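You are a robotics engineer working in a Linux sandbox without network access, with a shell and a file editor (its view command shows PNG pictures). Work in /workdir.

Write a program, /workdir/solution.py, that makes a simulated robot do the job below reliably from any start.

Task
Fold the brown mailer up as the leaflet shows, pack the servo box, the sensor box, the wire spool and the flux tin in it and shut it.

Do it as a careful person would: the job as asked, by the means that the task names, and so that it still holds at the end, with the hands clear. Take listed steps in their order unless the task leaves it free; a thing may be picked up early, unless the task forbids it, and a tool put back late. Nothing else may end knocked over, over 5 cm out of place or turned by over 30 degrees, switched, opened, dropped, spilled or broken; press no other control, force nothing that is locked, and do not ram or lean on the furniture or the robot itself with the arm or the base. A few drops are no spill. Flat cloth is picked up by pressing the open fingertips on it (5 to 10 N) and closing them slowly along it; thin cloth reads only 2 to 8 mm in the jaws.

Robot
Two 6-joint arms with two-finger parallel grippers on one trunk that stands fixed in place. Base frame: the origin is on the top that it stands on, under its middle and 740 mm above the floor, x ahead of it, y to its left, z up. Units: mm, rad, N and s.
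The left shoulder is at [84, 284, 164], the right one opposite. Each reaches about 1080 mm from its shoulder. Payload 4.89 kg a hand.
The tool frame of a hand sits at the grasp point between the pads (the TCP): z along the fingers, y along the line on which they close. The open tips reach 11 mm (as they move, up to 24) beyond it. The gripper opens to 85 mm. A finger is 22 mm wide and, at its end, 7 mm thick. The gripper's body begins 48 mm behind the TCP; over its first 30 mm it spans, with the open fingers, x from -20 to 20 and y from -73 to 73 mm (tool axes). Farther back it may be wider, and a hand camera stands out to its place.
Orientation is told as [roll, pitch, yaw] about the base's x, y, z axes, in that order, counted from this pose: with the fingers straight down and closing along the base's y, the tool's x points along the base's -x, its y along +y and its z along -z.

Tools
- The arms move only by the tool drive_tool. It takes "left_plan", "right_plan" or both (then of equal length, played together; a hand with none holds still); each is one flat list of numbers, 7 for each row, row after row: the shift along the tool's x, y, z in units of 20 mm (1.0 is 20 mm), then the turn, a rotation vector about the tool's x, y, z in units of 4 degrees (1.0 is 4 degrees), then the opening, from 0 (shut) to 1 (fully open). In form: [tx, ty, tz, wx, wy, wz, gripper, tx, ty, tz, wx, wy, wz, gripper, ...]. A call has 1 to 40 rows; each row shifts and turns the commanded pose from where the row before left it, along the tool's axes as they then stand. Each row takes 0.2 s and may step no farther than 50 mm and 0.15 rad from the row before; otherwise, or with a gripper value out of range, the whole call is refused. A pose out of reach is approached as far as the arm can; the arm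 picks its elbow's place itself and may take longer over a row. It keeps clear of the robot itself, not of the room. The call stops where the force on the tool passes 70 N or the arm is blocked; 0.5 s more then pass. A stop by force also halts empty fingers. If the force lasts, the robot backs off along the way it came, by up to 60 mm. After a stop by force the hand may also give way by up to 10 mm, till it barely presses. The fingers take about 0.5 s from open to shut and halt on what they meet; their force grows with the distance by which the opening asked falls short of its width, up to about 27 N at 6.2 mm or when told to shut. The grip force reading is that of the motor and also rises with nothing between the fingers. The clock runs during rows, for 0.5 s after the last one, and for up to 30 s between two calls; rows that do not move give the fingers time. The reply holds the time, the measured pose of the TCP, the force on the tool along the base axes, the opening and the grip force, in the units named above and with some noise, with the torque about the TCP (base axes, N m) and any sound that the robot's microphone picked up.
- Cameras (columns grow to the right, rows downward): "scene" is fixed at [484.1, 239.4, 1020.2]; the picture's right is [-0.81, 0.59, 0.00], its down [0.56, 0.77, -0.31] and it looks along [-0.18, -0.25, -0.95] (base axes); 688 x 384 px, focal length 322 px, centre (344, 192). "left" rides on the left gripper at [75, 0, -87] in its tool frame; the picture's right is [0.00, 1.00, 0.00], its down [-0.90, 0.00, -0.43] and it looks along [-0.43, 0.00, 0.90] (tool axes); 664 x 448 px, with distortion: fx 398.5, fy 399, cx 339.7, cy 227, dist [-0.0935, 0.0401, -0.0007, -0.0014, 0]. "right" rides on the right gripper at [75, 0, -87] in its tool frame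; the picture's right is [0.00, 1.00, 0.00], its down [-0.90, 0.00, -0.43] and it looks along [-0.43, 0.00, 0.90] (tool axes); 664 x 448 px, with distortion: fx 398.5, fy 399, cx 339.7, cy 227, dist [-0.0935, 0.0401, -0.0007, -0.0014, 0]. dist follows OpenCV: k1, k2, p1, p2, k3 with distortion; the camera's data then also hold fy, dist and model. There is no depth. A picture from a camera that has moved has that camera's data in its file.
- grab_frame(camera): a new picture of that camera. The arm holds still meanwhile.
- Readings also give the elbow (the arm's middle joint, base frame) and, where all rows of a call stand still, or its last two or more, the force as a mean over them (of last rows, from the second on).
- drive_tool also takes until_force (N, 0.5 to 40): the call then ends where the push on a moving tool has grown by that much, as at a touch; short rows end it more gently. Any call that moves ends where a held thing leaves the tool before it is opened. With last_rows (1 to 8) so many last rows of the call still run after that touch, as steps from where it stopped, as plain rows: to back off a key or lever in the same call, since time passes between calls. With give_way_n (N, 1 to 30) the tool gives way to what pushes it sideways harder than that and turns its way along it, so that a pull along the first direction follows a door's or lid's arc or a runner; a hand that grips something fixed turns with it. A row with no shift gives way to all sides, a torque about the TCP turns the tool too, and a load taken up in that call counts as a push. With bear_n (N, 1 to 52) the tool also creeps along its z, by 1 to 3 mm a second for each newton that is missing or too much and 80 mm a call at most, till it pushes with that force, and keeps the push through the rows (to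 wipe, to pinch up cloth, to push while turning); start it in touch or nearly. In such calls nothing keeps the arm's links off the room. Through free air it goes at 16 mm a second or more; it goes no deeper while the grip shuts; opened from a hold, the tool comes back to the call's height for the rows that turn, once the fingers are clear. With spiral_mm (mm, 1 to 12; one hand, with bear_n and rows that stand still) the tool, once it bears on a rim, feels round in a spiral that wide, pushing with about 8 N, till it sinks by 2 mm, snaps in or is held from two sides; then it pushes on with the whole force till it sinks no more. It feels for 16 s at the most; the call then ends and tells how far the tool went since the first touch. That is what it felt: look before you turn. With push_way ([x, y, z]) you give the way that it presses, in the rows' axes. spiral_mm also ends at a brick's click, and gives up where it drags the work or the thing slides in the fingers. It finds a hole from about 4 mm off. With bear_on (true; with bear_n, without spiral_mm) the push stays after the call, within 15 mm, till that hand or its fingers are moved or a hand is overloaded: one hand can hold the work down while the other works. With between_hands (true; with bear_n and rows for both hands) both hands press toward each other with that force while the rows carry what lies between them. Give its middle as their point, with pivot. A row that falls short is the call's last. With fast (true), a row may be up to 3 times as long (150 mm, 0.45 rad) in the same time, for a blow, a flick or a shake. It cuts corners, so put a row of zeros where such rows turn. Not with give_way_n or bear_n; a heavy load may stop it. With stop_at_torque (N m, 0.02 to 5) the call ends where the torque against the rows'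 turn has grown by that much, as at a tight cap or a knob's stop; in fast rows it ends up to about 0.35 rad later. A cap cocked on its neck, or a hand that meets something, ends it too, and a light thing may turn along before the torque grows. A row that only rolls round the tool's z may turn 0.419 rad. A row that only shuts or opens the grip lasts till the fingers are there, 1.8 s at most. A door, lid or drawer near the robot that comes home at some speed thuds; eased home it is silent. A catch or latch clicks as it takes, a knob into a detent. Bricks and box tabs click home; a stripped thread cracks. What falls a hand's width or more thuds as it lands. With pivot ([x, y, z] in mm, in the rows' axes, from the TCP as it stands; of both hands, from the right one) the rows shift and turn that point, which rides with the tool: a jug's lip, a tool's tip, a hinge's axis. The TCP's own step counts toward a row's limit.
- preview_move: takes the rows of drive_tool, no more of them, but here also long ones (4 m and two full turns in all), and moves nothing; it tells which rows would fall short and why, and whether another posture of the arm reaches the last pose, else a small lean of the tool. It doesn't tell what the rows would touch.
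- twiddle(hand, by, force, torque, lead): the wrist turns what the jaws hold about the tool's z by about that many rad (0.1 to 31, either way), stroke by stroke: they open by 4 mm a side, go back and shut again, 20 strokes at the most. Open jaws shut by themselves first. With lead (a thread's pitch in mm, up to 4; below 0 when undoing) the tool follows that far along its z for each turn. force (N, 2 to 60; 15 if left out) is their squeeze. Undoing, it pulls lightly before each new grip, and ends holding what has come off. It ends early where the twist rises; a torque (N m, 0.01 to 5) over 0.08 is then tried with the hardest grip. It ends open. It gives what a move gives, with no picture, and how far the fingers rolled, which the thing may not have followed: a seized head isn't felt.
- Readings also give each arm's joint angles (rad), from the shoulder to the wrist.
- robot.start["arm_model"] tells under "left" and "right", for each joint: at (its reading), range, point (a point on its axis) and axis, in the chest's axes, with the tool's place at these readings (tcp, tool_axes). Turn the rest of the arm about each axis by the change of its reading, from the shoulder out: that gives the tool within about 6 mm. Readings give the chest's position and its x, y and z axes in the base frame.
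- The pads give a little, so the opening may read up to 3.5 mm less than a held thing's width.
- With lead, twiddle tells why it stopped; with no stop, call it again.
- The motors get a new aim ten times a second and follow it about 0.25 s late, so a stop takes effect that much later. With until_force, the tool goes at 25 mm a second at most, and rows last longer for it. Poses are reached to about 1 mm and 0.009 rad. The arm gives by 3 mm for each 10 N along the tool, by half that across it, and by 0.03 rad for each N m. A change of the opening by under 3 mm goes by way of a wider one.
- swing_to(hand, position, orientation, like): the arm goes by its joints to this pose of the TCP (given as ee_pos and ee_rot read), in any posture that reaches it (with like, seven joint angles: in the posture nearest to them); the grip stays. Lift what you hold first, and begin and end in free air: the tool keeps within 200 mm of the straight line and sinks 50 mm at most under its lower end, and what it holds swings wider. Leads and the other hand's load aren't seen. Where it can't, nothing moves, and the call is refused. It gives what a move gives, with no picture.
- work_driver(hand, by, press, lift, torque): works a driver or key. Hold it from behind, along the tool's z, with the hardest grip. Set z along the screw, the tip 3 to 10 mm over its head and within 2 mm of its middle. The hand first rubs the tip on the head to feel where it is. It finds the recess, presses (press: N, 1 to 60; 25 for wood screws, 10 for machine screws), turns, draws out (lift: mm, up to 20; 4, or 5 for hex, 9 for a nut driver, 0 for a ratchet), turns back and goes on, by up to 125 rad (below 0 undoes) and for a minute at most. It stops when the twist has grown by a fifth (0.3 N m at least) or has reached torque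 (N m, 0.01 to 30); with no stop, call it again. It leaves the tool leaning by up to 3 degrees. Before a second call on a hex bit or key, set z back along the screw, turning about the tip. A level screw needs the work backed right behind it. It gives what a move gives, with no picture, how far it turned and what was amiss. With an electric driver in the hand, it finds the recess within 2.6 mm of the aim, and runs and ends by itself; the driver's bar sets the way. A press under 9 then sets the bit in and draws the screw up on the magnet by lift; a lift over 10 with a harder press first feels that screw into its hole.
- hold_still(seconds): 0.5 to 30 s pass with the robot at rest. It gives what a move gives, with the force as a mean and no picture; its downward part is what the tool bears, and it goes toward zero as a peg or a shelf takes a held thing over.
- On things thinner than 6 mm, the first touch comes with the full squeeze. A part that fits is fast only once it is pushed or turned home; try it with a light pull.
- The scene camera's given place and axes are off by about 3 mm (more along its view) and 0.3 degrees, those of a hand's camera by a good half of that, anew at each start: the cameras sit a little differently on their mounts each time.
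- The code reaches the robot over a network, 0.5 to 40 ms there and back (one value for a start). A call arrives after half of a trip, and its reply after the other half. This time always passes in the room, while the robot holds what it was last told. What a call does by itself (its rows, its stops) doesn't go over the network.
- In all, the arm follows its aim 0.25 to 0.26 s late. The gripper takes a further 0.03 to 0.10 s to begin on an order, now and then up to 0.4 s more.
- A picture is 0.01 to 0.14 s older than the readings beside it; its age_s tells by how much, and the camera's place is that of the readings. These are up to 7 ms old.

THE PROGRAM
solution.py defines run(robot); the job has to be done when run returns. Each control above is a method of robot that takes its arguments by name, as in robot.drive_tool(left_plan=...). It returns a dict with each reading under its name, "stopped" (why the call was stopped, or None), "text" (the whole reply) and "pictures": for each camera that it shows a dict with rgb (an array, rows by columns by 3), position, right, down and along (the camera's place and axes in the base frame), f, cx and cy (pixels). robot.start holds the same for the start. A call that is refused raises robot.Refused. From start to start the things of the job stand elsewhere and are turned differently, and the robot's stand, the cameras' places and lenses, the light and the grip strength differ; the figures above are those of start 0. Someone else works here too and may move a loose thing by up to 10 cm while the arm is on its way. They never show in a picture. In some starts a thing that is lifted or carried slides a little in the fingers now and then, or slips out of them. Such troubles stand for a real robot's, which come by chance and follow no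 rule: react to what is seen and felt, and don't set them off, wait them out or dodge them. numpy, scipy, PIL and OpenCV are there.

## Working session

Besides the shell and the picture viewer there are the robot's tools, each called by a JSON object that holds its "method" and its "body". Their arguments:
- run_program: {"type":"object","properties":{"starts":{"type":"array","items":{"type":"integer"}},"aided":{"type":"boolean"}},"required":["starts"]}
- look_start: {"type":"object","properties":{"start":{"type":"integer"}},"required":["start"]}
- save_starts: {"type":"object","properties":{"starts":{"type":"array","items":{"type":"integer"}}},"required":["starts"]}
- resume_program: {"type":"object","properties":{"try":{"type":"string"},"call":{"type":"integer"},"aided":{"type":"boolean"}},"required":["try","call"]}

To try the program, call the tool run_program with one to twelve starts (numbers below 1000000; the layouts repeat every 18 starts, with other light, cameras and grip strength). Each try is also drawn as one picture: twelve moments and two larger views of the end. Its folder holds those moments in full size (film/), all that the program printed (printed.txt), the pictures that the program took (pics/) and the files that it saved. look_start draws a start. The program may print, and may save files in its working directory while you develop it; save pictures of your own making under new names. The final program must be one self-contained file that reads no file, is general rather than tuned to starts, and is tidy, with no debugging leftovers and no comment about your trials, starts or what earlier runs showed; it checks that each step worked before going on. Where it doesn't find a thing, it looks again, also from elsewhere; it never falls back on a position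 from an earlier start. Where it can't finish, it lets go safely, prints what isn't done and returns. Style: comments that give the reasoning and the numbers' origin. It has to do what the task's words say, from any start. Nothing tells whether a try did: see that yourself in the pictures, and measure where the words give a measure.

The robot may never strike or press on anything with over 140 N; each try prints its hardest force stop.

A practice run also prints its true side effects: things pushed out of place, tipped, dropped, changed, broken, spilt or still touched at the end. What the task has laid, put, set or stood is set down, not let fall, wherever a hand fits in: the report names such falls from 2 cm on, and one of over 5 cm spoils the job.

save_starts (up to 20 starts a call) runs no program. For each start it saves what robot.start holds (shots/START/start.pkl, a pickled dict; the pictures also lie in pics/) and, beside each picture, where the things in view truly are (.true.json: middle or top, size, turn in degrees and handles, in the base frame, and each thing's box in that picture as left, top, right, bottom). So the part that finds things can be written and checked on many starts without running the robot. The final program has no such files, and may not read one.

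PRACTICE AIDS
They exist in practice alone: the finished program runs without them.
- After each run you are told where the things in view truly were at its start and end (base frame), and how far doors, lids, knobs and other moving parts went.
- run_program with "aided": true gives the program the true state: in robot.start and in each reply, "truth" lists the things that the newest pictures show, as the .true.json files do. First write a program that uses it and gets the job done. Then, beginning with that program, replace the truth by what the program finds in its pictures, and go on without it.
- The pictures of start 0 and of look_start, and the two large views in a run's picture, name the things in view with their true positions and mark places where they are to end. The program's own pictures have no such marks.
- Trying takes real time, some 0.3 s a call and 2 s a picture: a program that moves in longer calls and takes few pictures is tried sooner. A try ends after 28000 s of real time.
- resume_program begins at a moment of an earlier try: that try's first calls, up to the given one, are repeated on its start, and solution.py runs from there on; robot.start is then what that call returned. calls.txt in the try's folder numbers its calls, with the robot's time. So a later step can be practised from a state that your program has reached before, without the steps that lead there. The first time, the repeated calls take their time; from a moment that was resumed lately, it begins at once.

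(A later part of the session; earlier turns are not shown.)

```bash
cd /workdir; cat src/50_robot.py src/60_moves.py
```

```text
# ---------------------------------------------------------------------------- driving
class Arms:
    """The robot's controls in terms of poses in the base frame.

    drive_tool's rows step on from the pose last commanded, not from the measured one, so
    that pose is kept here; its distance from the measured one is what loads a contact."""

    def __init__(self, robot):
        self.robot, self.reply, self.carrying = robot, robot.start, False
        self.aim = {hand: self.pose(hand) for hand in HANDS}
        self.opening = {hand: min(self.width(hand), FULL_OPENING) for hand in HANDS}

    def pose(self, hand):
        R = Rotation.from_euler("xyz", self.reply[hand + "_ee_rot"]).as_matrix() @ TOOL_DOWN
        return np.array(self.reply[hand + "_ee_pos"], float), R

    def joints(self, hand):
        return np.delete(self.reply[hand + "_joint angles"], 2)  # the third of the seven is a dummy

    def width(self, hand):
        return self.reply[hand + "_gripper_width"]

    def force(self, hand):
        return np.array(self.reply.get(hand + "_mean force", self.reply[hand + "_force"]), float)

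    def balls(self, hand):
        p, R, links = forward_kinematics(hand, self.joints(hand))
        grip, radii = place_gripper(p, R, min(self.width(hand), FULL_OPENING))
        return np.vstack([grip, links]), np.r_[radii, LINK_RADII]

    def drive(self, hand, poses, opening=None, step=45.0, rest=0, **options):
        """Go through the poses in straight lines, in rows of at most step mm, then stand
        for so many rows. Returns whether a touch that was asked for ended the move."""
        if opening is not None:
            self.opening[hand] = float(np.clip(opening, 0, FULL_OPENING))
        grip, aims = self.opening[hand] / FULL_OPENING, self._row_aims(self.aim[hand], poses, step)
        aims += [aims[-1] if aims else self.aim[hand]] * rest
        while aims:
            batch, rows = aims[:40], []
            for (p, R), (q, Q) in zip([self.aim[hand]] + batch, batch):
                rows += [*(R.T @ (q - p) / 20), *(Rotation.from_matrix(R.T @ Q).as_rotvec(degrees=True) / 4), grip]
            self.reply = self.robot.drive_tool(**{hand + "_plan": [float(x) for x in rows]}, **options)
            self.aim[hand], stopped = batch[-1], self.reply["stopped"]
            if not stopped and length(self.pose(hand)[0] - self.aim[hand][0]) < 16:
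                aims = aims[40:]
                continue
            self.aim[hand] = self.pose(hand)
            if stopped and "as much as was asked" in stopped:
                return True
            if not stopped or "left the tool" not in stopped or self.carrying:
                raise Trouble(f"the {hand} arm did not get through: {stopped or 'it fell short'}")
            # Card that springs off the fingers is taken for a dropped thing: go on from there.
            row = re.search(r"row (\d+)", stopped)
            aims = self._row_aims(self.aim[hand], aims[(int(row[1]) if row else len(batch)) - 1:], max(step, 8))
        return False

    @staticmethod
    def _row_aims(start, poses, step):
        aims = [start]
        for q, Q in poses:
            p, R = aims[-1]
            twist = Rotation.from_matrix(R.T @ Q).as_rotvec()
            # Rows may be 50 mm and 0.15 rad long; slow rows also turn slowly.
            count = int(np.ceil(max(length(q - p) / step, length(twist) / min(0.14, 0.03 + step / 100), 1e-6)))
            aims += [(p + t * (q - p), R @ Rotation.from_rotvec(t * twist).as_matrix()) for t in np.arange(1, count + 1) / count]
        return aims[1:]

    def shift(self, hand, by, **options):
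        p, R = self.aim[hand]
        return self.drive(hand, [(p + by, R)], **options)

    def follow(self, hand, path, opening=None, step=45.0):
        """Drive along a path of postures."""
        poses = []
        for a, b in zip(path, path[1:]):
            p, R, _ = forward_kinematics(hand, joint_line(a, b, 5))
            turned = Rotation.from_matrix(np.swapaxes(R[:-1], 1, 2) @ R[1:]).magnitude()
            rows = np.r_[0, np.cumsum(np.maximum(length(np.diff(p, axis=0)) / (0.88 * step), turned / 0.12))]
            marks = np.searchsorted(rows, np.linspace(0, rows[-1], int(rows[-1]) + 2)[1:] - 1e-9)
            poses += [(p[i], R[i]) for i in marks]
        self.drive(hand, poses, opening, step)

    def wait(self, seconds):
        while seconds >= 0.5:
            self.reply = self.robot.hold_still(seconds=min(seconds, 30.0))
            seconds -= 30.0

    def picture(self, camera):
        return self.robot.grab_frame(camera=camera)["pictures"][camera]


# ---------------------------------------------------------------------------- moves
TIP = np.array([11.0, 4.7, 23.8])  # half width, half thickness and reach of the shut fingertips


# A crease that is held for some seconds keeps this share of its bend and springs back by the rest.
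SET_SHARE = 0.59


class Move:
    """One way for one hand to do a piece of work, as key poses in the mailer's frame. It comes
    in from free air at the first key and is back in free air at the last.

    A key is (position, axes, folds): folds are the crease angles that the mailer has then."""

    def __init__(self, keys, opening=0.0, touches=(), cost=0.0, clamps=False, **details):
        self.p, self.R = np.array([k[0] for k in keys]), np.array([k[1] for k in keys])
        self.folds = [k[2] for k in keys]
        self.openings = np.broadcast_to(opening, len(keys))
        self.opening, self.touches, self.cost, self.clamps = self.openings.max(), touches, cost, clamps
        self.__dict__.update(details)

    def poses(self, mailer):
        return list(zip(*mailer.to_base(self.p, self.R)))


def card_slack(slabs, p, R, opening, touches=()):
    """By how much a gripper keeps more than its due gap from the card and the table. Its pads
    are left out for the panels that they are meant to touch, and for those that lie flat."""
    balls, radii = place_gripper(p, R, opening)
    raised = {name: slab for name, slab in slabs.items() if slab.corners()[:, 2].max() > CARD}
    free = [slab for name, slab in raised.items() if name not in touches]
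    touched = [slab for name, slab in raised.items() if name in touches]
    heights = balls[..., 2] - radii
    return np.minimum.reduce([slab_gap(free, balls, radii) - CARD_GAP,
                              slab_gap(touched, balls[..., PAD_BALLS:, :], radii[PAD_BALLS:]),
                              heights[..., PAD_BALLS:].min(-1) - CARD - CARD_GAP,
                              10 * (heights.min(-1) + 1.5)])


def tip_against(R, point, way, opening=0.0, finger=0):
    """The TCP position at which the fingertips, pushing that way, just touch a point: both of
    them shut, or one (at plus or minus y) of the open hand."""
    along, half = R.T[:2] @ way, TIP[:2] / [1, 1 + abs(finger)]
    corner = R[:, :2] @ (half * np.tanh(4 * along))
    corner += way * (half @ np.abs(along) - corner @ way)
    return point - corner - R @ [0, finger * (opening / 2 + half[1]), tip_reach(opening)]


def flap_tool(outward, lean=0.0, sideways=0.0, spin=0.0):
    """Tool axes for work on a flap: the flat side of the fingers faces the flap, the wrist
    leans away from it and sideways along its crease."""
    out = heading(outward)
    return turn(np.cross(EZ, out), lean) @ turn(out, sideways) @ tool_axes(outward + spin)


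def pushing(folds, slab, way, edge, R, overlap, rides, *finger):
    """The key at which the fingers push a panel at the point edge of its free rim, reaching
    past the rim by overlap. If the rim rides on fingers that stand steeper than the panel,
    the overlap is taken along them."""
    rim, inward = slab.at(*edge, -CARD / 2), slab.axes[:, 2]
    along = slab.axes[:, :2] @ way
    if rides and R[:, 2] @ inward < 0:
        across = np.cross(along, inward)
        along = -unit(R[:, 2] - across * (R[:, 2] @ across))
        inward = np.cross(across, along)
    return tip_against(R, rim - overlap * along, inward, *finger), R, folds


def backed_off(key, by, folds=None):
    """The key moved by a vector, or by a distance back along the fingers."""
    p, R, own = key
    return p + (by if np.ndim(by) else -by * R[:, 2]), R, folds or own


def pressing(tips, R, opening, cost):
    key = tips - tip_reach(opening) * R[:, 2], R, None
    above = backed_off(key, 8 * EZ)
    return Move([backed_off(above, 90), backed_off(above, 30), above, key], opening, cost=cost)


def presses(name, xs, ys, opening):
    """Ways to hold the blank by pressing a panel on the table with both fingertips, which are
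    spread so that it cannot swivel round them."""
    moves, panel = [], fold_up(FLAT)[name]
    for x, y, side, lean in itertools.product(xs, ys, range(0, 360, 30), (0, 15, -15, 28, -28, 40, -40)):
        R = tool_axes(side, lean, side)
        tips = np.array([x, y, CARD + TIP[0] * abs(np.sin(np.radians(lean)))])
        both = tips[:2] + np.outer(SIDES, R[:2, 1]) * opening / 2
        if (both @ panel.normals.T - panel.offsets).max() < -12:
            moves.append(pressing(tips, R, opening, abs(lean) / 20))
    return moves


def clamps(points, along, opening, leans=(0, 15, 30, -15, -30), aside=np.zeros(3)):
    """Ways to hold the mailer by gripping an upright wall that runs along a heading, with the fingertips
    at one of some points. The hand may come in a little aside, where the wall is leaning that way."""
    moves = []
    for point, camera, lean in itertools.product(points, (0, 180), leans):
        R = tool_axes(along + camera, lean, along)
        key = point - TIP[2] * R[:, 2], R, None
        near = backed_off(key, aside)
        moves.append(Move([backed_off(near, 100), backed_off(near, 55), backed_off(near, 15), key], opening,
                          cost=abs(lean) / 25, clamps=True))
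    return moves


ON_FLOOR = presses("floor", (-54, -27, 0, 27, 54), (-28, 0, 28), 54)
ON_SIDE_FLAPS = [hold for s in SIDES for hold in presses(("inner", s), (s * 185,), (-10, 10), 54)]
ON_LID = presses("lid", (-30, 0, 30), (180, 200), 54)
ON_FRONT = clamps([(x, -WALL_Y, 28) for x in (-50, -28, 28, 50)], 0, 26)
ON_BACK = {s: clamps([(s * 76, WALL_Y, 20)], 0, 44, s * np.array([50, 55, 60]), 7 * EY) for s in SIDES}
ON_DOUBLE_WALL = {s: clamps([(s * DOUBLE_WALL_X, y, 28) for y in (0, -20, 20)], 90, 36) for s in SIDES}


def picks(folds, names, edges, angle, newtons):
    """Ways to start a flap that lies flat: the fingertips press on its rim, toward its crease
    (or pair of creases), and take it up by friction. The lift itself is done by feel."""
    moves, out = [], np.array([*PANELS[names[-1]][2], 0.0])
    outward, raised = np.degrees(np.arctan2(out[1], out[0])), {**folds, **{n: angle / len(names) for n in names}}
    crease = np.mean([PANELS[n][1] for n in names], 0)
    for edge, sideways, spin in itertools.product(edges, (0, 12, -12, 24, -24), (0, 180)):
        R = flap_tool(outward, 0, sideways, spin)
        low = np.array([0, 0, TIP[1] * abs(np.sin(np.radians(sideways)))]) - TIP[2] * R[:, 2] + TIP[0] * out
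        start = np.array([*edge, 0.0]) + low + 6 * out + 6 * EZ, R, folds
        end = fold_up(raised)[names[-1]].at(*edge, -CARD / 2) + low, R, raised
        free = backed_off(end, 28 * out)
        moves.append(Move([backed_off(start, 60 * EZ), start, end, free, backed_off(free, 40 * EZ)], touches=names,
                          cost=abs(sideways) / 12, angle=angle, out=out, radius=(edge - crease) @ out[:2], newtons=newtons))
    return moves


def between(folds, changes, count):
    """So many steps of folds, ending at the changed ones."""
    return [{**folds, **{name: folds[name] + t * (angle - folds[name]) for name, angle in changes.items()}}
            for t in np.arange(1, count + 1) / count]


def sweeps(stages, peak, ways, touches, rides=True, heights=None, leave=16, turn_within=1.8, opening=0.0):
    """Moves that push a flap through a list of stages, each (folds, the panel pushed, how far
    from the flap's rim), and pause at the peak one. Each way is (a point of the rim, the
    tool's axes at the start and at the peak, a cost)."""
    slabs = [fold_up(folds)[name] for folds, name, _ in stages]
    way = PANELS[stages[0][1]][2]
    first_push, last_push = slabs[0].axes[:, 2], slabs[-1].axes[:, 2]
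    normals = np.array([slab.axes[:, 2] for slab in slabs])
    turned = np.r_[0, np.cumsum(length(np.diff(normals, axis=0)))]
    turned = np.minimum(turned / min(turn_within, 0.75 * turned[peak]), 1)
    moves = []
    for edge, first, last, cost in ways:
        twist = Rotation.from_matrix(last @ first.T).as_rotvec()
        tools = Rotation.from_rotvec(turned[:, None] * twist).as_matrix() @ first
        finger = -np.sign(first[:2, 1] @ way) if opening else 0
        keys = [pushing(folds, slab, way, edge, R, overlap, rides, opening, finger)
                for (folds, _, overlap), slab, R in zip(stages, slabs, tools)]
        if heights is not None:
            keys = [(p * [1, 1, 0] + EZ * (h + TIP @ np.abs(R[2])), R, folds) for (p, R, folds), h in zip(keys, heights)]
        near = backed_off(keys[0], -16 * unit(first_push * [1, 1, 0] if first_push[2] > 0 else first_push))
        free = backed_off(keys[-1], -leave * last_push)
        moves.append(Move([backed_off(near, 60), near] + keys + [free, backed_off(free, 70)], opening, touches,
                          cost=cost, peak=peak + 2))
    return moves


def stages_of(name, overlap, folds, changes, count, last_overlap=None):
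    overlaps = np.linspace(overlap, overlap if last_overlap is None else last_overlap, count + 1)[1:]
    return [(f, name, o) for f, o in zip(between(folds, changes, count), overlaps)]


# A wall stays upright only after it was bent to 150 degrees. From 135 on its ears meet the side
# flaps and have to bend backward, which takes 11 N; the arm gives by 3 degrees' worth under that.
WALL_OVERBEND, EARS_FOULED = 153.0, -30.0


def overbent(folds, wall):
    return {**folds, wall: WALL_OVERBEND, **{(wall + " ear", s): EARS_FOULED for s in SIDES}}


def sprung_back(folds, before):
    return {name: SET_SHARE * angle if angle != before[name] else angle for name, angle in folds.items()}


def front_pushes(folds):
    """At the end the fingertips slide toward the crease, so that they press nearly straight down."""
    over, peak = {**folds, "front": 130}, overbent(folds, "front")
    there = [(folds, "front", 11)] + stages_of("front", 11, folds, over, 8) + stages_of("front", 11, over, peak, 3, 19)
    back = stages_of("front", 19, peak, sprung_back(peak, folds), 4, 11)
    ways = [((x, -WALL_Y - WALL_HEIGHT), *[flap_tool(-90, lean, sideways, spin)] * 2, abs(sideways) / 12 + abs(lean - 15) / 20)
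            for x, lean, sideways, spin in itertools.product((-50, -30, 30, 50), (0, 15, 30), (0, 20, -20), (0, 180))]
    return sweeps(there + back, len(there) - 1, ways, ["front"])


LID_STOPPED = 82.0  # how steep the lid stands while it leans on the holding hand


def _lid_raised(folds, count, angle):
< truncated lines 288-291 >
...ded, {**loaded, "back": angle}, count)


def _lid_ways(leans, spins):
    return [((x, TUCK_END), flap_tool(90, lean, sideways, spin), flap_tool(90, last_lean, sideways, spin),
             abs(sideways) / 20 + abs(x) / 40)
            for x, (lean, last_lean), sideways, spin in itertools.product((0, -35, 35), leans, (0, 20, -20), spins)]


def back_raises(folds):
    """The back wall is raised by the lid and the tuck flap on it."""
    there = _lid_raised(folds, 8, 92)
    back = stages_of("tuck", 15, there[-1][0], {**folds, "back": SET_SHARE * 92}, 4)
    return sweeps(there + back, len(there) - 1, _lid_ways(((0, 0), (12, 12), (25, 25)), (0, 180)), ["tuck", "lid"])


def back_overbends(folds):
    """The fingertips stand the lid up, slide down it and overbend the wall itself. The holding hand
    stops the lid meanwhile, so that it is bent backward and stays out of the way from then on."""
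    there = _lid_raised(folds, 3, 84)
    up, slid = there[-1][0], {**folds, "back": 96, "lid": -4}
    over = {**slid, "back": 130, "lid": LID_STOPPED - 130}
    peak = {**overbent(folds, "back"), "lid": LID_STOPPED - WALL_OVERBEND}
    rest = sprung_back(peak, folds)
    eased = {**rest, "back": 120}
    there += ([({**up, "back": 88, "lid": 6}, "lid", 58), ({**slid, "back": 92, "lid": 2}, "lid", 110), (slid, "back", 174)]
              + stages_of("back", 174, slid, over, 3) + stages_of("back", 174, over, peak, 3, 184))
    back = (stages_of("back", 184, peak, eased, 3, 174) + [(eased, "lid", 130)] + stages_of("lid", 70, eased, rest, 3))
    return sweeps(there + back, len(there) - 1, _lid_ways(((25, 38), (38, 38), (25, 46), (38, 46)), (0, 30, -30, 90, -90)),
                  ["tuck", "lid", "back"], leave=50)


def lid_stops(folds):
    """Ways to press on the floor with shut fingers so that the lid meets the hand at about that steepness."""
    holds = []
    for x, y, camera, lean, side in itertools.product((-40, 0, 40), (-21, -14, -7, 0), range(-150, 0, 30), (15, 22, 30), (-60, -90, -120)):
        R = tool_axes(camera, lean, side)
        holds.append(pressing(np.array([x, y, CARD + TIP[:2] @ np.abs(R[2, :2])]), R, 0.0, lean / 40))
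    balls = place_gripper(np.array([h.p[3] for h in holds]), np.array([h.R[3] for h in holds]), 0.0)
    gaps = [slab_gap([slabs[name] for name in ("back", "lid", "tuck")], *balls)
            for slabs in (fold_up({**folds, "back": 150, "lid": steep - 150}) for steep in LID_STOPPED + np.array([-20, -10, 0, 10]))]
    return [hold for hold, gap in zip(holds, np.transpose(gaps)) if gap[:3].min() > 0 > gap[3]]


def ear_pushes(folds, name, angle=150):
    """An ear is pushed low down and with sinking fingertips, or it would pull its wall over backward."""
    s, toward, peak = name[1], np.sign(PANELS[name][1][1]), {**folds, name: angle}
    stages = ([(folds, name, 13)] + stages_of(name, 13, folds, peak, 10)
              + stages_of(name, 13, peak, sprung_back(peak, folds), 3))
    out, inward = (0 if s > 0 else 180), -s * toward
    leans = [(lean, aside) * 2 for lean, aside in ((0, 0), (15, 0), (28, 0), (40, 0), (20, 50), (20, -50))]
    leans += [(lean, 0, 25, 45) for lean in (0, 20, 35)]
    ways = [((s * 141.5, toward * 74), tool_axes(side, lean, out + inward * aside), tool_axes(side, last_lean, out + inward * last_aside),
             (lean + last_lean) / 60) for (lean, aside, last_lean, last_aside), side in itertools.product(leans, range(0, 360, 30))]
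    return sweeps(stages, 10, ways, [name], rides=False, heights=[20] * 7 + list(np.linspace(18, 8, 7)))


ROLL_OPENING, ASTRIDE = 56.0, 34.0


def back_strokes(folds, s):
    """Pushing its ears has pulled the back wall over a little. A stroke along an ear's top edge rights it; the
    points are those of the ear's highest corner with the wall at 76, 84 and 93 degrees."""
    moves, after = [], {**folds, "back": 90}
    for camera, lean, side in itertools.product((0, 180, 30, 150, -30, -150), (0, 12, 24), (-90, -90 + 45 * s)):
        R = tool_axes(camera, lean, side)
        keys = [(tip_against(R, np.array([s * (EAR_X + 1), y, z]), -EZ), R, f)
                for y, z, f in ((43.5, 61, folds), (35.4, 58.6, after), (26.5, 54.6, after))]
        keys = [backed_off(keys[0], 70), backed_off(keys[0], 8 * EZ)] + keys + [backed_off(keys[-1], 16 * EZ), backed_off(keys[-1], 70)]
        moves.append(Move(keys, touches=[("back ear", s)], cost=lean / 24))
    return moves


def _side_raised(folds, s, count):
    outer, top, inner = ("outer", s), ("top", s), ("inner", s)
    loaded = {**folds, outer: max(folds[outer], 12) + 2, top: folds[top] + 6, inner: folds[inner] + 5}
    return [(loaded, inner, 14)] + stages_of(inner, 14, loaded, {outer: 90}, count)


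def side_raises(folds, s):
    """The side flap comes up about its innermost crease till it meets the ears."""
    there = _side_raised(folds, s, 6)
    back = stages_of(("inner", s), 14, there[-1][0], sprung_back(there[-1][0], folds), 3)
    ways = [((s * INNER_END, y), *[flap_tool(90 - 90 * s, lean, s * sideways, spin) for lean in (30, last_lean)],
             abs(sideways) / 12 + abs(y) / 12)
            for y, last_lean, sideways, spin in itertools.product((0, -12), (0, 15), (0, 12, 24, -12), (0, 180))]
    return sweeps(there + back, len(there) - 1, ways, [("inner", s), ("top", s)])


def side_rolls(folds, s):
    """The inner finger of the open hand rolls the flap over the ears and down into the box. Pushed close to
    its creases, the flap bends at the first of them as far as it can; as it sinks, the finger drags toward
    its rim, which keeps the outer wall drawn in. Then the hand stands astride the double wall."""
    top, inner = ("top", s), ("inner", s)
    there = [(folds, inner, 14)] + _side_raised(folds, s, 3)
    for changes, overlaps, count in (({top: 92, inner: 14}, (14, 28), 5), ({top: 97, inner: 56}, (28, 8), 5)):
        there += stages_of(inner, overlaps[0], there[-1][0], changes, count, overlaps[1])
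    ways = [((s * INNER_END, y), *[turn(EX, sideways) @ tool_axes(camera, lean, 90 - 90 * s) for lean in (first_lean, 0)],
             abs(sideways) / 12 + abs(y) / 12)
            for y, first_lean, sideways, camera in itertools.product((0, -10), (30, 20), (0, 10, 20, -10), (90, -90))]
    moves = []
    for move in sweeps(there, len(there) - 1, ways, [], turn_within=3.3, opening=ROLL_OPENING):
        keys, R = list(zip(move.p, move.R, move.folds))[:move.peak + 1], move.R[-1]
        home = {**keys[-1][2], top: 90, inner: 90}
        tips = [np.array([s * (SIDE_X + CARD / 2 + 1 - width / 2), move.p[move.peak, 1] + TIP[2] * R[1, 2],
                          CARD + 1.5 + TIP[0] * abs(R[2, 0])]) - tip_reach(width) * R[:, 2] for width in (ASTRIDE, 11)]
        keys += [(tips[0], R, keys[-1][2]), (tips[1], R, home)]
        moves.append(Move(keys + [backed_off(keys[-1], 3), backed_off(keys[-1], 75)],
                          [ROLL_OPENING] * (move.peak + 1) + [ASTRIDE, 11, ASTRIDE, ASTRIDE],
                          [("outer", s), top, inner, ("front ear", s), ("back ear", s)], move.cost, peak=move.peak))
    return moves


def tilted(p, R, s):
    """A pose that rides along as the mailer is tipped by 8 degrees to lift one side flap off the table."""
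    edge, tip = np.array([-s * SIDE_X, 0, 0]), turn(-s * EY, 8)
    return edge + (p - edge) @ tip.T, tip @ R


def usable(holds, stages, leaning=()):
    """The card slack of holds that come in before some stages, stay through them and leave after them."""
    p, R = np.array([h.p for h in holds]), np.array([h.R for h in holds])
    openings, slack = np.array([h.opening for h in holds]), np.full(len(holds), 1e3)
    for folds, key in [(f, 3) for f in stages[::2]] + [(f, k) for f in (stages[-1], stages[0]) for k in (2, 1, 0)]:
        slabs = {name: slab for name, slab in fold_up(folds).items() if key < 3 or name not in leaning}
        for width in np.unique(openings):
            alive = (slack > 0) & (openings == width)
            slack[alive] = np.minimum(slack[alive], card_slack(slabs, p[alive, key], R[alive, key], width))
    return slack


class Choice:
    """Moves of one kind, with their costs and a few of their keys for a first sifting."""

    def __init__(self, moves, costs, keys):
        self.moves, self.costs, self.opening = moves, costs, max(m.opening for m in moves)
        self.p, self.R = np.array([m.p[keys] for m in moves]), np.array([m.R[keys] for m in moves])

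    def sift(self, room, mailer, hand, among):
        """Rough merits (minus infinity where a move is ruled out) and the arm's balls."""
        merit, among = np.full(len(self.moves), -np.inf), np.flatnonzero(among)
        q, reach = inverse_kinematics(hand, *mailer.to_base(self.p[among], self.R[among]))
        among, q = among[reach.min(1) > 0], q[reach.min(1) > 0]
        slack, balls, radii = room.arm_slack(hand, q, self.opening, rough=True)
        merit[among] = comfort(slack.min(1) + 3) - self.costs[among]
        return merit, dict(zip(among, balls)), radii


class Task:
    """The moves of a working hand and, if it needs one, the holds that go with them. Whatever
    does not depend on where the mailer stands is worked out here, once."""

    def __init__(self, moves, holds=(), leaning=(), tilt=0):
        self.held, self.tilt, self.work, self.holds = bool(holds), tilt, None, None
        self.stages, openings, touches = moves[0].folds, moves[0].openings, moves[0].touches
        p, R = np.array([m.p for m in moves]), np.array([m.R for m in moves])
        slack = np.full(len(moves), 1e3)
        for k, folds in enumerate(self.stages):
            alive = slack > 0
            slack[alive] = np.minimum(slack[alive], card_slack(fold_up(folds), p[alive, k], R[alive, k], openings[k], touches))
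        keys = np.unique(np.linspace(0, len(self.stages) - 1, 5).astype(int))
        self.work = self._choice(moves, slack, keys)
        self.rims = np.array([rim_points(folds) for folds in self.stages])
        self.swept = np.vstack(self.rims[keys])
        self.ideal = -self.work.costs.min() if self.work else -np.inf
        if holds and self.work:
            self._match_holds(holds, leaning)

    @staticmethod
    def _choice(moves, slack, keys):
        costs = np.array([m.cost for m in moves]) + np.maximum(5 - slack, 0)
        return Choice([m for m, s in zip(moves, slack) if s > 0], costs[slack > 0], keys) if slack.max() > 0 else None

    def _match_holds(self, holds, leaning):
        self.holds = self._choice(holds, usable(holds, self.stages, leaning), [3])
        if self.holds:
            holder, radii = place_gripper(self.holds.p[:, 0], self.holds.R[:, 0], self.holds.opening, rough=True)
            worker, own = place_gripper(np.array([m.p[::2] for m in self.work.moves]),
                                        np.array([m.R[::2] for m in self.work.moves]), self.work.opening, rough=True)
            self.pair_slack = np.array([ball_gap(w.reshape(-1, 3), np.tile(own, len(w)), holder, radii)
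                                        for w in worker]) - HANDS_GAP + 3
            self.ideal = (comfort(self.pair_slack) - self.work.costs[:, None] - self.holds.costs).max()

    def staff(self, room, mailer, holding=None, hands=HANDS):
        """The best (merit, hand, move, hold) with the mailer standing so, or None. A hand that
        is already holding the mailer is gladly left where it is."""
        if not self.work or (self.held and not self.holds):
            return None
        if room.card_slack(mailer.origin + self.swept @ mailer.axes.T) < -8:
            return None
        options = [option for hand in hands for option in self._options(room, mailer, hand, holding)]
        options.sort(key=lambda option: -option[0])
        best, checked = None, {}

        def check(hand, move, rims):
            if (hand, move) not in checked:
                p, R = move.p, move.R
                if self.tilt and move.clamps:
                    p, R = (np.concatenate([a, b, a[-1:]]) for a, b in zip((p, R), tilted(p[-1:], R[-1:], self.tilt)))
                slack, q, balls, radii = room.pose_slack(hand, *mailer.to_base(p, R), move.opening)
                links = mailer.from_base(balls[:, -len(LINK_RADII):])
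                slack = np.minimum(slack, ball_gap(links, LINK_RADII, rims, np.zeros(rims.shape[-2])))
                unbroken = np.abs(np.diff(q, axis=0)).max() < 2  # no joint may wrap round its stop
                checked[hand, move] = (slack.min() if unbroken else -1), balls, radii
            return checked[hand, move]

        for rough, cost, hand, move, hold in options[:30]:
            if best and rough <= best[0] + 1:
                break
            slack, balls, radii = check(hand, move, self.rims)
            merit = comfort(slack) - cost
            if hold and slack > 0:
                hold_slack, hold_balls, hold_radii = check(OTHER[hand], hold, self.swept)
                gaps = np.r_[ball_gap(balls, radii, hold_balls[-1], hold_radii), ball_gap(balls[-1], radii, hold_balls, hold_radii)]
                merit += comfort(hold_slack) + comfort(gaps.min() - HANDS_GAP)
            if np.isfinite(merit) and (best is None or merit > best[0]):
                best = float(merit), hand, move, hold
        return best

    def _options(self, room, mailer, hand, holding):
        """The most promising (rough merit, cost, hand, move, hold) for one working hand."""
        work, holds = self.work, self.holds
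        merit, work_balls, radii = work.sift(room, mailer, hand, np.ones(len(work.moves), bool))
        if not self.held:
            return [(m, work.costs[i], hand, work.moves[i], None) for i, m in enumerate(merit) if np.isfinite(m)]
        fitting = (self.pair_slack[np.isfinite(merit)] > 0).any(0)
        if not fitting.any():
            return []
        tips = mailer.origin + (holds.p[:, 0] + 20 * holds.R[:, 0, :, 2]) @ mailer.axes.T
        hold_merit, hold_balls, _ = holds.sift(room, mailer, OTHER[hand], fitting & (room.on_table(tips) > 35))
        kept = 2.5 * np.array([holding == (OTHER[hand], h) for h in holds.moves])
        pairs = merit[:, None] + hold_merit + kept + comfort(self.pair_slack)
        best = np.argsort(-pairs, axis=None)[:200]
        rows, columns = np.unravel_index(best[np.isfinite(pairs.flat[best])], pairs.shape)
        if not len(rows):
            return []
        gaps = ball_gap(np.array([work_balls[i] for i in rows]), radii, np.array([hold_balls[j] for j in columns]), radii).min(1)
        totals = pairs[rows, columns] - comfort(self.pair_slack[rows, columns]) + comfort(gaps - HANDS_GAP + 3)
        return [(total, work.costs[i] + holds.costs[j] - kept[j], hand, work.moves[i], holds.moves[j])
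                for total, i, j in zip(totals, rows, columns) if np.isfinite(total)]


def comfort(slack):
    """A merit for slack: none of it rules a way out, more than 15 mm brings nothing more."""
    return np.where(slack > 0, np.minimum(slack - 15, 0) / 3, -np.inf)
```

```bash
cd /workdir; cat src/65_places.py src/70_work.py; cat dev/x0.py dev/x2.py dev/x3.py build.sh lg.sh
```

```text
# ---------------------------------------------------------------------------- choosing a place
GRID = np.array([25.0, 25.0, 10.0])  # steps in x, y and yaw
SWEEP = np.array([1.0, 1.0, 2.0])  # mm that count for one of each


class Places:
    """The places on a grid round the present one to which the mailer can be slid over the table."""

    def __init__(self, room, mailer, grips, holding=None):
        turns = range(36) if grips[0].clamps else [0]
        cells = np.array(list(itertools.product(range(-22, 23), range(-22, 23), turns)))
        places = mailer.place + cells * GRID
        rims = rim_points(mailer.folds)
        # From a tight spot the mailer may be taken anywhere that is no tighter.
        least = min(0, room.card_slack(mailer.origin + rims @ mailer.axes.T))
        free = room.on_table(places * [1, 1, 0]) >= min(75, room.on_table(mailer.origin))
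        for some in (rims[::12], rims):
            chunks = np.array_split(places[free], free.sum() * len(some) // 20000 + 1)
            free[free] = np.concatenate([room.card_slack(placed(chunk, some)[0]) for chunk in chunks]) >= least - 0.01
        cells, self.places = cells[free], places[free]
        index = np.full((47, 47, 36), -1)
        index[tuple(cells.T)] = np.arange(len(cells))
        self.start = index[0, 0, 0]
        steps = np.array([step for step in itertools.product((-1, 0, 1), repeat=3) if step > (0, 0, 0)])
        neighbours = index[tuple(((cells[:, None] + steps) % index.shape).T)].T
        first, step = np.nonzero(neighbours >= 0)
        second, legs = neighbours[first, step], length(steps * GRID * SWEEP)[step]
        self.costs, self.ways = np.full(len(cells), np.inf), {}
        for hand, grip in itertools.product(HANDS, grips):
            if self._slack(room, hand, grip, mailer.place[None], slice(None), False)[0].min() < 0:
                continue
            slack, q = self._slack(room, hand, grip, self.places, [0, 3], True)
            slack = slack.min(1)
            slack[self.start] = max(slack[self.start], 1)
            good = (np.minimum(slack[first], slack[second]) > 0) & (np.abs(q[first, 1] - q[second, 1]).max(1) < 1)
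            weights = legs * (1 - comfort(np.maximum(slack[second], 1)))
            graph = csr_matrix((weights[good], (first[good], second[good])), (len(cells),) * 2)
            costs, before = dijkstra(graph, False, self.start, return_predecessors=True)
            costs += 100 * grip.cost + (0 if holding == (hand, grip) else 250)
            self.ways.update({i: (hand, grip, before) for i in np.flatnonzero(costs < self.costs)})
            self.costs = np.minimum(self.costs, costs)

    @staticmethod
    def _slack(room, hand, grip, places, keys, rough):
        p, axes = placed(places, grip.p[keys])
        return room.pose_slack(hand, p, axes[:, None] @ grip.R[keys], grip.opening, rough)[:2]

    def best(self, merit_at, good_enough, tries=150):
        """The (merit, hand, grip, chain of places) that leads to a place of high merit, or None.
        Places are sampled, near ones first, and later more and more around the best so far."""
        rng, best, untried = np.random.default_rng(0), None, np.isfinite(self.costs)
        for attempt in range(4 * tries):
            if not untried.any() or (best and (best[0] > good_enough or attempt > tries)):
                break
            weights = untried / (self.costs + 100) ** 2
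            if best and attempt % 2:
                offsets = self.places - self.places[best[1]]
                offsets[:, 2] = wrap(offsets[:, 2])
                weights = untried / (length(offsets * SWEEP) + 20) ** 6
            i = rng.choice(len(weights), p=weights / weights.sum())
            untried[i] = False
            merit = merit_at(self.places[i]) - self.costs[i] / 500
            if np.isfinite(merit) and (best is None or merit > best[0]):
                best = merit, i
        if best is None:
            return None
        hand, grip, before = self.ways[best[1]]
        chain = [best[1]]
        while chain[-1] != self.start:
            chain.append(before[chain[-1]])
        return best[0], hand, grip, self.places[chain[::-1]]



# ---------------------------------------------------------------------------- working
HOLD_FORCE = 32.0


class Bench:
    """The robot at its table: gets the hands about and carries tasks out."""

    def __init__(self, robot):
        self.arms = Arms(robot)
        self.room = self.mailer = self.holding = None

    def slack_function(self, hand, opening, alone=False):
        other = self.arms.balls(OTHER[hand])
        other = [part[-len(LINK_RADII):][FIXED_LINKS] for part in other] if alone else other
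        card = list(self.mailer.slabs().values()) if self.mailer else []

        def slack_of(q):
            slack, balls, radii = self.room.arm_slack(hand, q, opening)
            near = np.r_[np.ones(len(radii) - len(LINK_RADII), bool), WRIST_LINKS]
            return np.minimum.reduce([slack, ball_gap(balls, radii, *other) - HANDS_GAP - 6,
                                      slab_gap(card, balls[..., near, :], radii[near]) - 12])
        return slack_of

    def path_to(self, hand, p, R, opening, alone=False):
        goal, reach = inverse_kinematics(hand, p, R)
        slack_of = self.slack_function(hand, max(opening, self.arms.opening[hand]), alone)
        if reach < 0 or slack_of(goal) < -12:
            return None
        return find_path(hand, self.arms.joints(hand), goal, slack_of)

    def travel(self, hand, p, R, opening):
        """Take a hand through free air to a pose; the other arm makes way if need be."""
        path = self.path_to(hand, p, R, opening)
        if path is None and not self.holding:
            wanted = self.path_to(hand, p, R, opening, alone=True)
            if wanted:
                line = np.vstack([joint_line(a, b, 90) for a, b in zip(wanted, wanted[1:])])
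                self.park(OTHER[hand], self.room.arm_slack(hand, line, opening, rough=True)[1:])
                path = self.path_to(hand, p, R, opening)
        if path is None:
            raise Trouble(f"the {hand} arm has no free way")
        self.arms.follow(hand, path, opening)

    def park(self, hand, *keep_off):
        """Take an arm to the nearest posture that is well clear of some sets of balls."""
        arms = self.arms
        now, opening = arms.joints(hand), arms.opening[hand]
        balls = np.vstack([np.column_stack([b.reshape(-1, 3), np.resize(r, b.size // 3)]) for b, r in keep_off])
        balls = balls[np.unique(np.round(balls / 20), axis=0, return_index=True)[1]]

        def gap_at(q):
            return ball_gap(*self.room.arm_slack(hand, q, opening, rough=True)[1:], balls[:, :3], balls[:, 3])

        if gap_at(now) > 45:
            return
        p, R = arms.aim[hand]
        rng = np.random.default_rng(1)
        upright = tool_axes(np.degrees(np.arctan2(R[1, 0], R[0, 0])))
        p = p + rng.normal(size=(300, 3)) * [200, 200, 0] + EZ * rng.uniform(0, 350, (300, 1))
        q, reach = inverse_kinematics(hand, p, np.array([R, upright] * 150))
        slack_of = self.slack_function(hand, opening)
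        q = q[(reach > 0.05) & (slack_of(q) > 3)]
        gap = np.array([gap_at(posture) for posture in q])
        cost = length((q - now) * JOINT_SWEEP) + 8 * np.maximum(80 - gap, 0) + 15 * np.maximum(20 - slack_of(q), 0)
        for i in [i for i in np.argsort(cost) if gap[i] > HANDS_GAP + 15][:6]:
            path = find_path(hand, now, q[i], slack_of)
            if path:
                return arms.follow(hand, path)
        raise Trouble(f"the {hand} arm cannot make way")

    def swept(self, hand, move):
        return self.room.pose_slack(hand, *self.mailer.to_base(move.p, move.R), move.opening)[2:]

    def press(self, hand, way, newtons, farthest):
        """Go on that way, by so many mm at most, till the hand presses with this force."""
        arms = self.arms
        z = arms.aim[hand][1][:, 2]
        give = 0.15 * (way + z * (z @ way))  # the arm gives 0.3 mm per N along the tool, half that across
        gone = 0.0
        while gone < farthest:
            missing = newtons + arms.force(hand) @ way
            if missing < 0.15 * newtons:
                return
            step = give * missing if missing < newtons - 3 else way * min(2.5, newtons * give @ way)
            arms.shift(hand, step, step=2, rest=2)
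            gone += length(step)
        raise Trouble(f"the {hand} hand met nothing to press on")

    def take_hold(self, hand, hold, newtons=HOLD_FORCE):
        if self.holding == (hand, hold):
            return
        self.let_go()
        poses = hold.poses(self.mailer)
        self.park(OTHER[hand], self.swept(hand, hold))
        self.travel(hand, *poses[0], hold.opening)
        self.arms.drive(hand, poses[1:3], step=25, rest=1)
        self.arms.drive(hand, poses[3:], step=5, rest=2)
        self.holding = hand, hold
        if hold.clamps:
            self.arms.drive(hand, [], 0, rest=4)
        else:
            self.press(hand, -EZ, newtons, 22)

    def let_go(self):
        if self.holding:
            (hand, hold), self.holding = self.holding, None
            poses = hold.poses(self.mailer)
            poses = [(p + (self.arms.aim[hand][0] - poses[3][0]) * [1, 1, 0], R) for p, R in poses]
            if hold.clamps:
                self.arms.drive(hand, [], hold.opening, rest=3)
            self.arms.drive(hand, poses[2:3], step=4)
            self.arms.drive(hand, poses[1::-1], step=30)

    def slide(self, hand, grip, chain):
        """Slide the mailer over the table through a chain of places."""
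        p, axes = placed(chain, grip.p[3:])
        p, R, rims = p[:, 0], axes @ grip.R[3], placed(chain, rim_points(self.mailer.folds))[0]
        self.take_hold(hand, grip)
        self.park(OTHER[hand], self.room.pose_slack(hand, p, R, grip.opening)[2:], (rims, np.full(rims.shape[1], 10.0)))
        self.arms.drive(hand, zip(p + EZ, R), step=18)
        self.arms.drive(hand, [(p[-1], R[-1])], rest=1)
        self.mailer = self.mailer.moved(*chain[-1])

    def make_room(self, task):
        """Slide the mailer to a better place if the hands are cramped at this one."""
        here = task.staff(self.room, self.mailer, self.holding)
        if here and here[0] > task.ideal - 7:
            return
        folds = self.mailer.folds
        grips = [hold for hold in ON_FRONT if hold.cost < 0.7 and abs(hold.p[3, 0]) < 40]
        grips += [self.holding[1]] if self.holding and self.holding[1].clamps else []
        grips = [grip for grip, slack in zip(grips, usable(grips, [folds])) if slack > 0]
        found = Places(self.room, self.mailer, grips, self.holding).best(
            lambda place: (task.staff(self.room, self.mailer.moved(*place)) or [-np.inf])[0], task.ideal - 3)
        if found and (not here or found[0] > here[0] + 1):
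            self.slide(*found[1:])

    def prepare(self, task):
        """Bring the hands into place for a task. Returns the working hand and its move."""
        staffing = task.staff(self.room, self.mailer, self.holding)
        if staffing is None:
            raise Trouble("the hands cannot get at the mailer")
        _, hand, move, hold = staffing
        if hold:
            self.take_hold(OTHER[hand], hold)
        else:
            self.let_go()
            self.park(OTHER[hand], self.swept(hand, move))
        self.travel(hand, *move.poses(self.mailer)[0], move.openings[0])
        return hand, move

    def pick(self, hand, move):
        """Start a flat flap by the friction of the fingertips on its rim."""
        arms, mailer = self.arms, self.mailer
        poses = move.poses(mailer)
        (above, R), out = poses[1], mailer.axes @ move.out
        for newtons in move.newtons + np.array([0, 1, 2]):
            arms.drive(hand, poses[1:2], step=25, rest=2)
            # The tips have to bear lightly on the table to meet a rim that is only 3 mm high.
            arms.shift(hand, -EZ * (7.5 + arms.pose(hand)[0][2] - above[2]), step=3, rest=1)
            arms.shift(hand, -6 * out, step=3, rest=2)
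            self.press(hand, -out, newtons, 16)
            start = arms.aim[hand][0] * [1, 1, 0] + EZ * (above[2] - 6)
            start, radius = start - out, move.radius - 0.3 * newtons
            angles = np.radians(np.r_[0:6:1.5, 6:move.angle:3, move.angle])
            arms.drive(hand, [(start + radius * ((np.cos(a) - 1) * out + np.sin(a) * EZ), R) for a in angles], rest=15)
            lifted = arms.force(hand) @ out > 4
            arms.drive(hand, poses[3:], step=12)
            if lifted:
                return
        raise Trouble("the flap keeps slipping off the fingertips")

    def push(self, hand, move, dwell=0.0, tilt=0):
        """Push a flap over, hold it there while the crease takes its set, and ease it back. A side flap
        that lies flat is first laid on the fingertips by tilting the mailer."""
        poses = move.poses(self.mailer)
        self.arms.drive(hand, poses[1:2], step=25)
        if tilt:
            holder, hold = self.holding
            level = self.arms.aim[holder]
            self.arms.drive(holder, [self.mailer.to_base(*tilted(hold.p[3], hold.R[3], tilt))], step=3)
            self.arms.drive(hand, poses[2:3], step=8)
            self.arms.drive(holder, [level], step=3)
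        self.arms.drive(hand, poses[2:move.peak + 1], step=8, rest=1)
        self.arms.wait(dwell)
        self.arms.drive(hand, poses[move.peak + 1:-1], step=12)
        self.arms.drive(hand, poses[-1:], step=30)

    def stroke(self, hand, move):
        poses = move.poses(self.mailer)
        self.arms.drive(hand, poses[1:2], step=25)
        self.arms.drive(hand, poses[2:3], step=4, rest=2)
        self.press(hand, -EZ, 6, 10)
        deeper = self.arms.aim[hand][0] - poses[2][0]
        self.arms.drive(hand, [(p + deeper, R) for p, R in poses[3:5]], step=2.5, rest=3)
        self.arms.drive(hand, poses[5:6], step=4)
        self.arms.drive(hand, poses[6:], step=30)

    def roll(self, hand, move, s):
        """Roll a side flap in and squeeze it against the outer wall till its tabs drop into their slots."""
        arms, poses, out = self.arms, move.poses(self.mailer), s * self.mailer.axes[:, 0]
        arms.drive(hand, poses[1:2], step=25)
        arms.drive(hand, poses[2:move.peak + 1], step=7)
        arms.drive(hand, poses[-4:-3], ASTRIDE, step=5, rest=2)
        (first, R), (last, _) = poses[-4:-2]

        def astride(width):
            return [(last + (first - last) * (width - 11) / (ASTRIDE - 11), R)]

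        for asked in np.arange(ASTRIDE - 4, -3, -4):
            arms.drive(hand, astride(max(asked, arms.width(hand) - 3, 10)), asked, rest=2)
        for lift in (0, 2, 2, -3, -2):
            arms.drive(hand, [(astride(arms.width(hand))[0][0] * [1, 1, 0] + EZ * (arms.aim[hand][0][2] + lift), R)], rest=5)
        arms.drive(hand, poses[-2:-1], ASTRIDE, rest=3)
        arms.drive(hand, poses[-1:], step=30)

# ======== dev harness
import time
LOG=True; LOOK=False; SPLIT=0; LAYOUT=2
np.set_printoptions(precision=1,suppress=True,linewidth=200)
TN={'front':'front wall','back':'back wall','lid':'lid','tuck':'tuck flap'}
for s_,w_ in ((1,'right'),(-1,'left')):
    for a_,b_ in (('front ear','front ear'),('back ear','back ear'),('wing','lid wing'),('outer','outer wall'),('top','wall top'),('inner','inner wall')): TN[a_,s_]=w_+' '+b_
SHORT={k:(k if isinstance(k,str) else ''.join(w[0] for w in k[0].split())+'+-'[k[1]<0]) for k in TN}
def wall(point,inward):
    n=heading(inward); return Slab(np.array([*point,0.])-n*500,np.column_stack([np.cross(EZ,n),EZ,n]),rectangle(-3000,3000,-100,2000),500)
def leaflet_slab(c,yaw):
    M=turn(EZ,yaw); up=unit(M@[0,170,265.]); x=M[:,0]
    return Slab(np.array([c[0],c[1],0])+M@[0,-96,0],np.column_stack([x,up,np.cross(x,up)]),rectangle(-212,212,0,318),5)
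LAY={0:((306,-88,73),(-180,-100,90),(258,287,13),420),1:((32,-217,-38),(367,54,-42),(368,-481,127),'B'),2:((323,-148,96),(-176,-100,89),(234,256,-99),420),3:((302,-85,120),(-180,-100,105),(275,279,32),420),
5:((302,-85,62),(-180,-20,90),(273,366,-10),420),6:((213,-89,70),(-228,-100,100),(238,346,-11),368),7:((212,-92,62),(-228,-100,85),(120,240,99),368),8:((13,-237,5),(367,27,-37),(414,-552,24),'B'),9:((252,-144,57),(-180,-100,90),(81,229,97),420),
10:((21,-196,-24),(341,66,-41),(450,-440,0),'B'),11:((126,80,-87),(528,144,-100),(254,-313,166),'C'),12:((200,-107,127),(-228,-100,90),(255,263,-100),368),13:((62,-210,-40),(402,15,-58),(400,-520,0),'B'),14:((56,-205,-65),(361,45,-56),(376,-535,73),'B'),
15:((32,-207,-16),(352,60,-32),(406,-560,148),'B'),16:((149,-39,-96),(527,122,-86),(264,-382,-29),'C'),17:((253,-73,103),(-228,-100,105),(208,251,-87),368)}
def true_room(k):
    m,l,bd,fam=LAY[k]; corner,inw={'B':((365,-810),45),'C':((-70,-590),0)}.get(fam) or ((fam,530),180)
    c=np.array([*corner,0.]); table=Slab(c,turn(EZ,inw),rectangle(0,850,0,1200),0)
    return Room(table,[wall(corner,inw+90),wall((c+850*heading(inw))[:2],inw+180)],[leaflet_slab(l,l[2]),Slab([bd[0],bd[1],13],turn(EZ,bd[2]),rectangle(-95,95,-120,120),14)])
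class Spy:
    def __init__(s,robot): s.r=robot; s.start=robot.start; s.T={}; s.seen=set(); s.note(robot.start); s.log=False; s.b=None; s.n=0; s.told={}
    def note(s,l):
        s.seen=set()
        for t in l.get('truth',[]): s.T[t['name']]=t; s.seen.add(t['name'])
        return l
    def folds(s,every=False): return ' '.join('%s%s=%d'%(SHORT[k],'' if 'brown mailer '+n in s.seen else '?',s.T['brown mailer '+n]['now']) for k,n in TN.items() if 'brown mailer '+n in s.T and abs(s.T['brown mailer '+n]['now'])>1 and (every or s.told.get(k)!=round(s.T['brown mailer '+n]['now'])) and not s.told.update({k:round(s.T['brown mailer '+n]['now'])}))
    def __getattr__(s,name):
        f=getattr(s.r,name)
        def g(**k):
            key=[x for x in k if x.endswith('_plan')]
            if s.log and SPLIT and key and len(k[key[0]])>7*SPLIT:
                P=k[key[0]]
                for i in range(0,len(P),7*SPLIT):
                    l=g(**{**k,key[0]:P[i:i+7*SPLIT]})
                    if l['stopped']: break
                return l
            l=s.note(f(**k)); s.n+=1
            if s.log and name in('drive_tool','hold_still'):
                h=s.h='left' if 'left_plan' in k else 'right' if 'right_plan' in k else s.h; m=s.b.mailer; t=s.T.get('brown mailer',{})
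                F=np.array(l.get(h+'_mean force',l[h+'_force']))
                print(' #%d %s t%.0f'%(s.n,h[0],l['time']),m.from_base(np.array(l[h+'_ee_pos'])),'F',F@m.axes,'w%.1f'%l[h+'_gripper_width'],s.folds(),'H',np.array(l[OTHER[h]+'_force'])@m.axes,m.from_base(np.array(t.get('centre',[0,0,0])))[:2],t.get('yaw'),t.get('tilt') or '',(l['stopped'] or '')[:70],[x for x in l['text'].split('\n') if 'ound' in x or 'lick' in x] or '')
            return l
        return g
def truth_mailer(b,cams=()):
    spy=b.arms.robot
    for c in cams: b.arms.picture(c)
    t=spy.T['brown mailer']; f=dict(b.mailer.folds) if b.mailer else dict(FLAT)
    for k,n in TN.items():
        if 'brown mailer '+n in spy.T: f[k]=spy.T['brown mailer '+n]['now']
    b.mailer=Mailer(t['centre'][0],t['centre'][1],t['yaw'],f); print('truth',t['centre'],t['yaw'],spy.folds(True))
def setup(robot):
    import builtins; f=open('log.txt','w'); global print
    def print(*a): builtins.print(*a,file=f,flush=True)
    spy=Spy(robot); b=Bench(spy); spy.b=b; spy.h='left'
    b.room=true_room(LAYOUT if RESUME else min(LAY,key=lambda k:length(np.array(LAY[k][0])-[*spy.T['brown mailer']['centre'][:2],spy.T['brown mailer']['yaw']])))
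    if RESUME:
        b.mailer=Mailer(*RESUME['mailer']); spy.n=RESUME['call']; b.arms.aim={h:(np.array(p),np.array(R)) for h,(p,R) in RESUME['aim'].items()}; b.arms.opening=RESUME['opening']; spy.T=RESUME['T']
    else: truth_mailer(b)
    return spy,b
def do(b,moves,kind,held=ON_FLOOR,leaning=(),**kw):
    t0=time.time(); task=Task(moves,held,leaning,kw.get('tilt',0)); t1=time.time(); was=b.mailer.place
    if b.mailer.folds['front']>70: b.make_room(task)
    if (was!=b.mailer.place).any(): print('slid',was,b.mailer.place); truth_mailer(b,['scene'] if LOOK else [])
    st=task.staff(b.room,b.mailer,b.holding)
    print('task','%.1fs %.1fs'%(t1-t0,time.time()-t1),st and (round(st[0],1),st[1],st[2].p[2],st[2].R[2][:,2]*100,st[3] and (st[3].p[3],st[3].R[3][:,2]*100)))
    spy=b.arms.robot; spy.log=False
    hand,move=b.prepare(task); truth_mailer(b,[hand] if LOOK else []); spy.log=LOG
    getattr(b,kind)(hand,move,**kw); spy.log=False
    truth_mailer(b,[hand])
    return hand,move
def stage(b,name):
    """True if this stage is to be run; prints a resume mark."""
    global RESUME
    if RESUME:
        if RESUME['name']!=name: return False
        RESUME=None
    else:
        b.let_go(); b.arms.drive('left',[],rest=1); m=b.mailer; spy=b.arms.robot
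        open('mark_%s.txt'%name,'w').write(repr(dict(name=name,call=spy.n,mailer=[float(m.origin[0]),float(m.origin[1]),float(m.yaw),{k:float(v) for k,v in m.folds.items()}],aim={h:(p.tolist(),R.tolist()) for h,(p,R) in b.arms.aim.items()},opening={h:float(v) for h,v in b.arms.opening.items()},T=spy.T)))
    print('== STAGE',name,b.arms.robot.n); return True
def run(robot):
    global LOG,SPLIT
    spy,b=setup(robot); F=lambda:b.mailer.folds
    if stage(b,'front'):
        LOG=False
        do(b,picks(F(),['front'],[(x,-114.5) for x in (-55,-32,32,55)],50,15),'pick')
        LOG=True
        do(b,front_pushes(F()),'push',dwell=10)
    if stage(b,'back'):
        LOG=True; SPLIT=0
        do(b,picks(F(),['tuck'],[(x,277) for x in (-30,0,30)],55,15),'pick',ON_LID)
        LOG=False
        do(b,back_raises(F()),'push',ON_FLOOR+ON_SIDE_FLAPS,dwell=2)
    LOG=True; SPLIT=8
    if stage(b,'over'):
        do(b,back_overbends(F()),'push',lid_stops(F()),('lid','tuck'),dwell=10)
        truth_mailer(b,['scene'])
    for s in SIDES:
        H=ON_FRONT+([] if s>0 else ON_DOUBLE_WALL[1])
        if stage(b,'ears%d'%s):
            LOG=False
            for e in ('back ear','front ear'):
                do(b,ear_pushes(F(),(e,s)),'push',ON_FRONT,dwell=10)
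        LOG=True
        if stage(b,'roll%d'%s):
            do(b,side_rolls(F(),s),'push',H,dwell=10,tilt=s)
        SPLIT=4
        if stage(b,'pinch%d'%s):
            do(b,side_pinches(F(),s),'pinch',ON_BACK[-s] if s>0 else H,[('wing',-s),('back ear',-s),'back'])
            truth_mailer(b,['scene','left','right'])
            if F()['inner',s]<80 or F()['top',s]<80: break
    stage(b,'end')
def run(robot):
    global LOG,SPLIT
    spy,b=setup(robot); F=lambda:b.mailer.folds
    if stage(b,'roll1'):
        LOG=False
        do(b,side_raises(F(),1),'push',ON_FRONT,dwell=3,tilt=1)
    s=1
    if 1:
        LOG=True; SPLIT=6
        do(b,back_strokes(F(),s),'stroke',ON_FRONT)
        do(b,side_rolls(F(),s),'roll',ON_FRONT,s=s)
        truth_mailer(b,['scene','left','right'])
    stage(b,'end')
#!/bin/sh
# build.sh [experiment [try-folder mark]]
cd /workdir
if [ -n "$1" ]; then
  if [ -n "$2" ]; then F=$(find runs/$2* -name "mark_$3.txt" | head -1); R="RESUME=$(cat $F)"; echo $F $(grep -o "'call': [0-9]*" $F); else R="RESUME=None"; fi
  (cat src/*.py; echo "$R"; cat dev/x0.py dev/$1.py) > solution.py
else cat src/*.py > solution.py; fi; python3 -m py_compile solution.py
#!/bin/sh
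sed -E 's/array//g; s/  +/ /g; s/\[ /[/g; s/ \]/]/g' /workdir/runs/$1*/log.txt | cut -c1-${2:-230}
```

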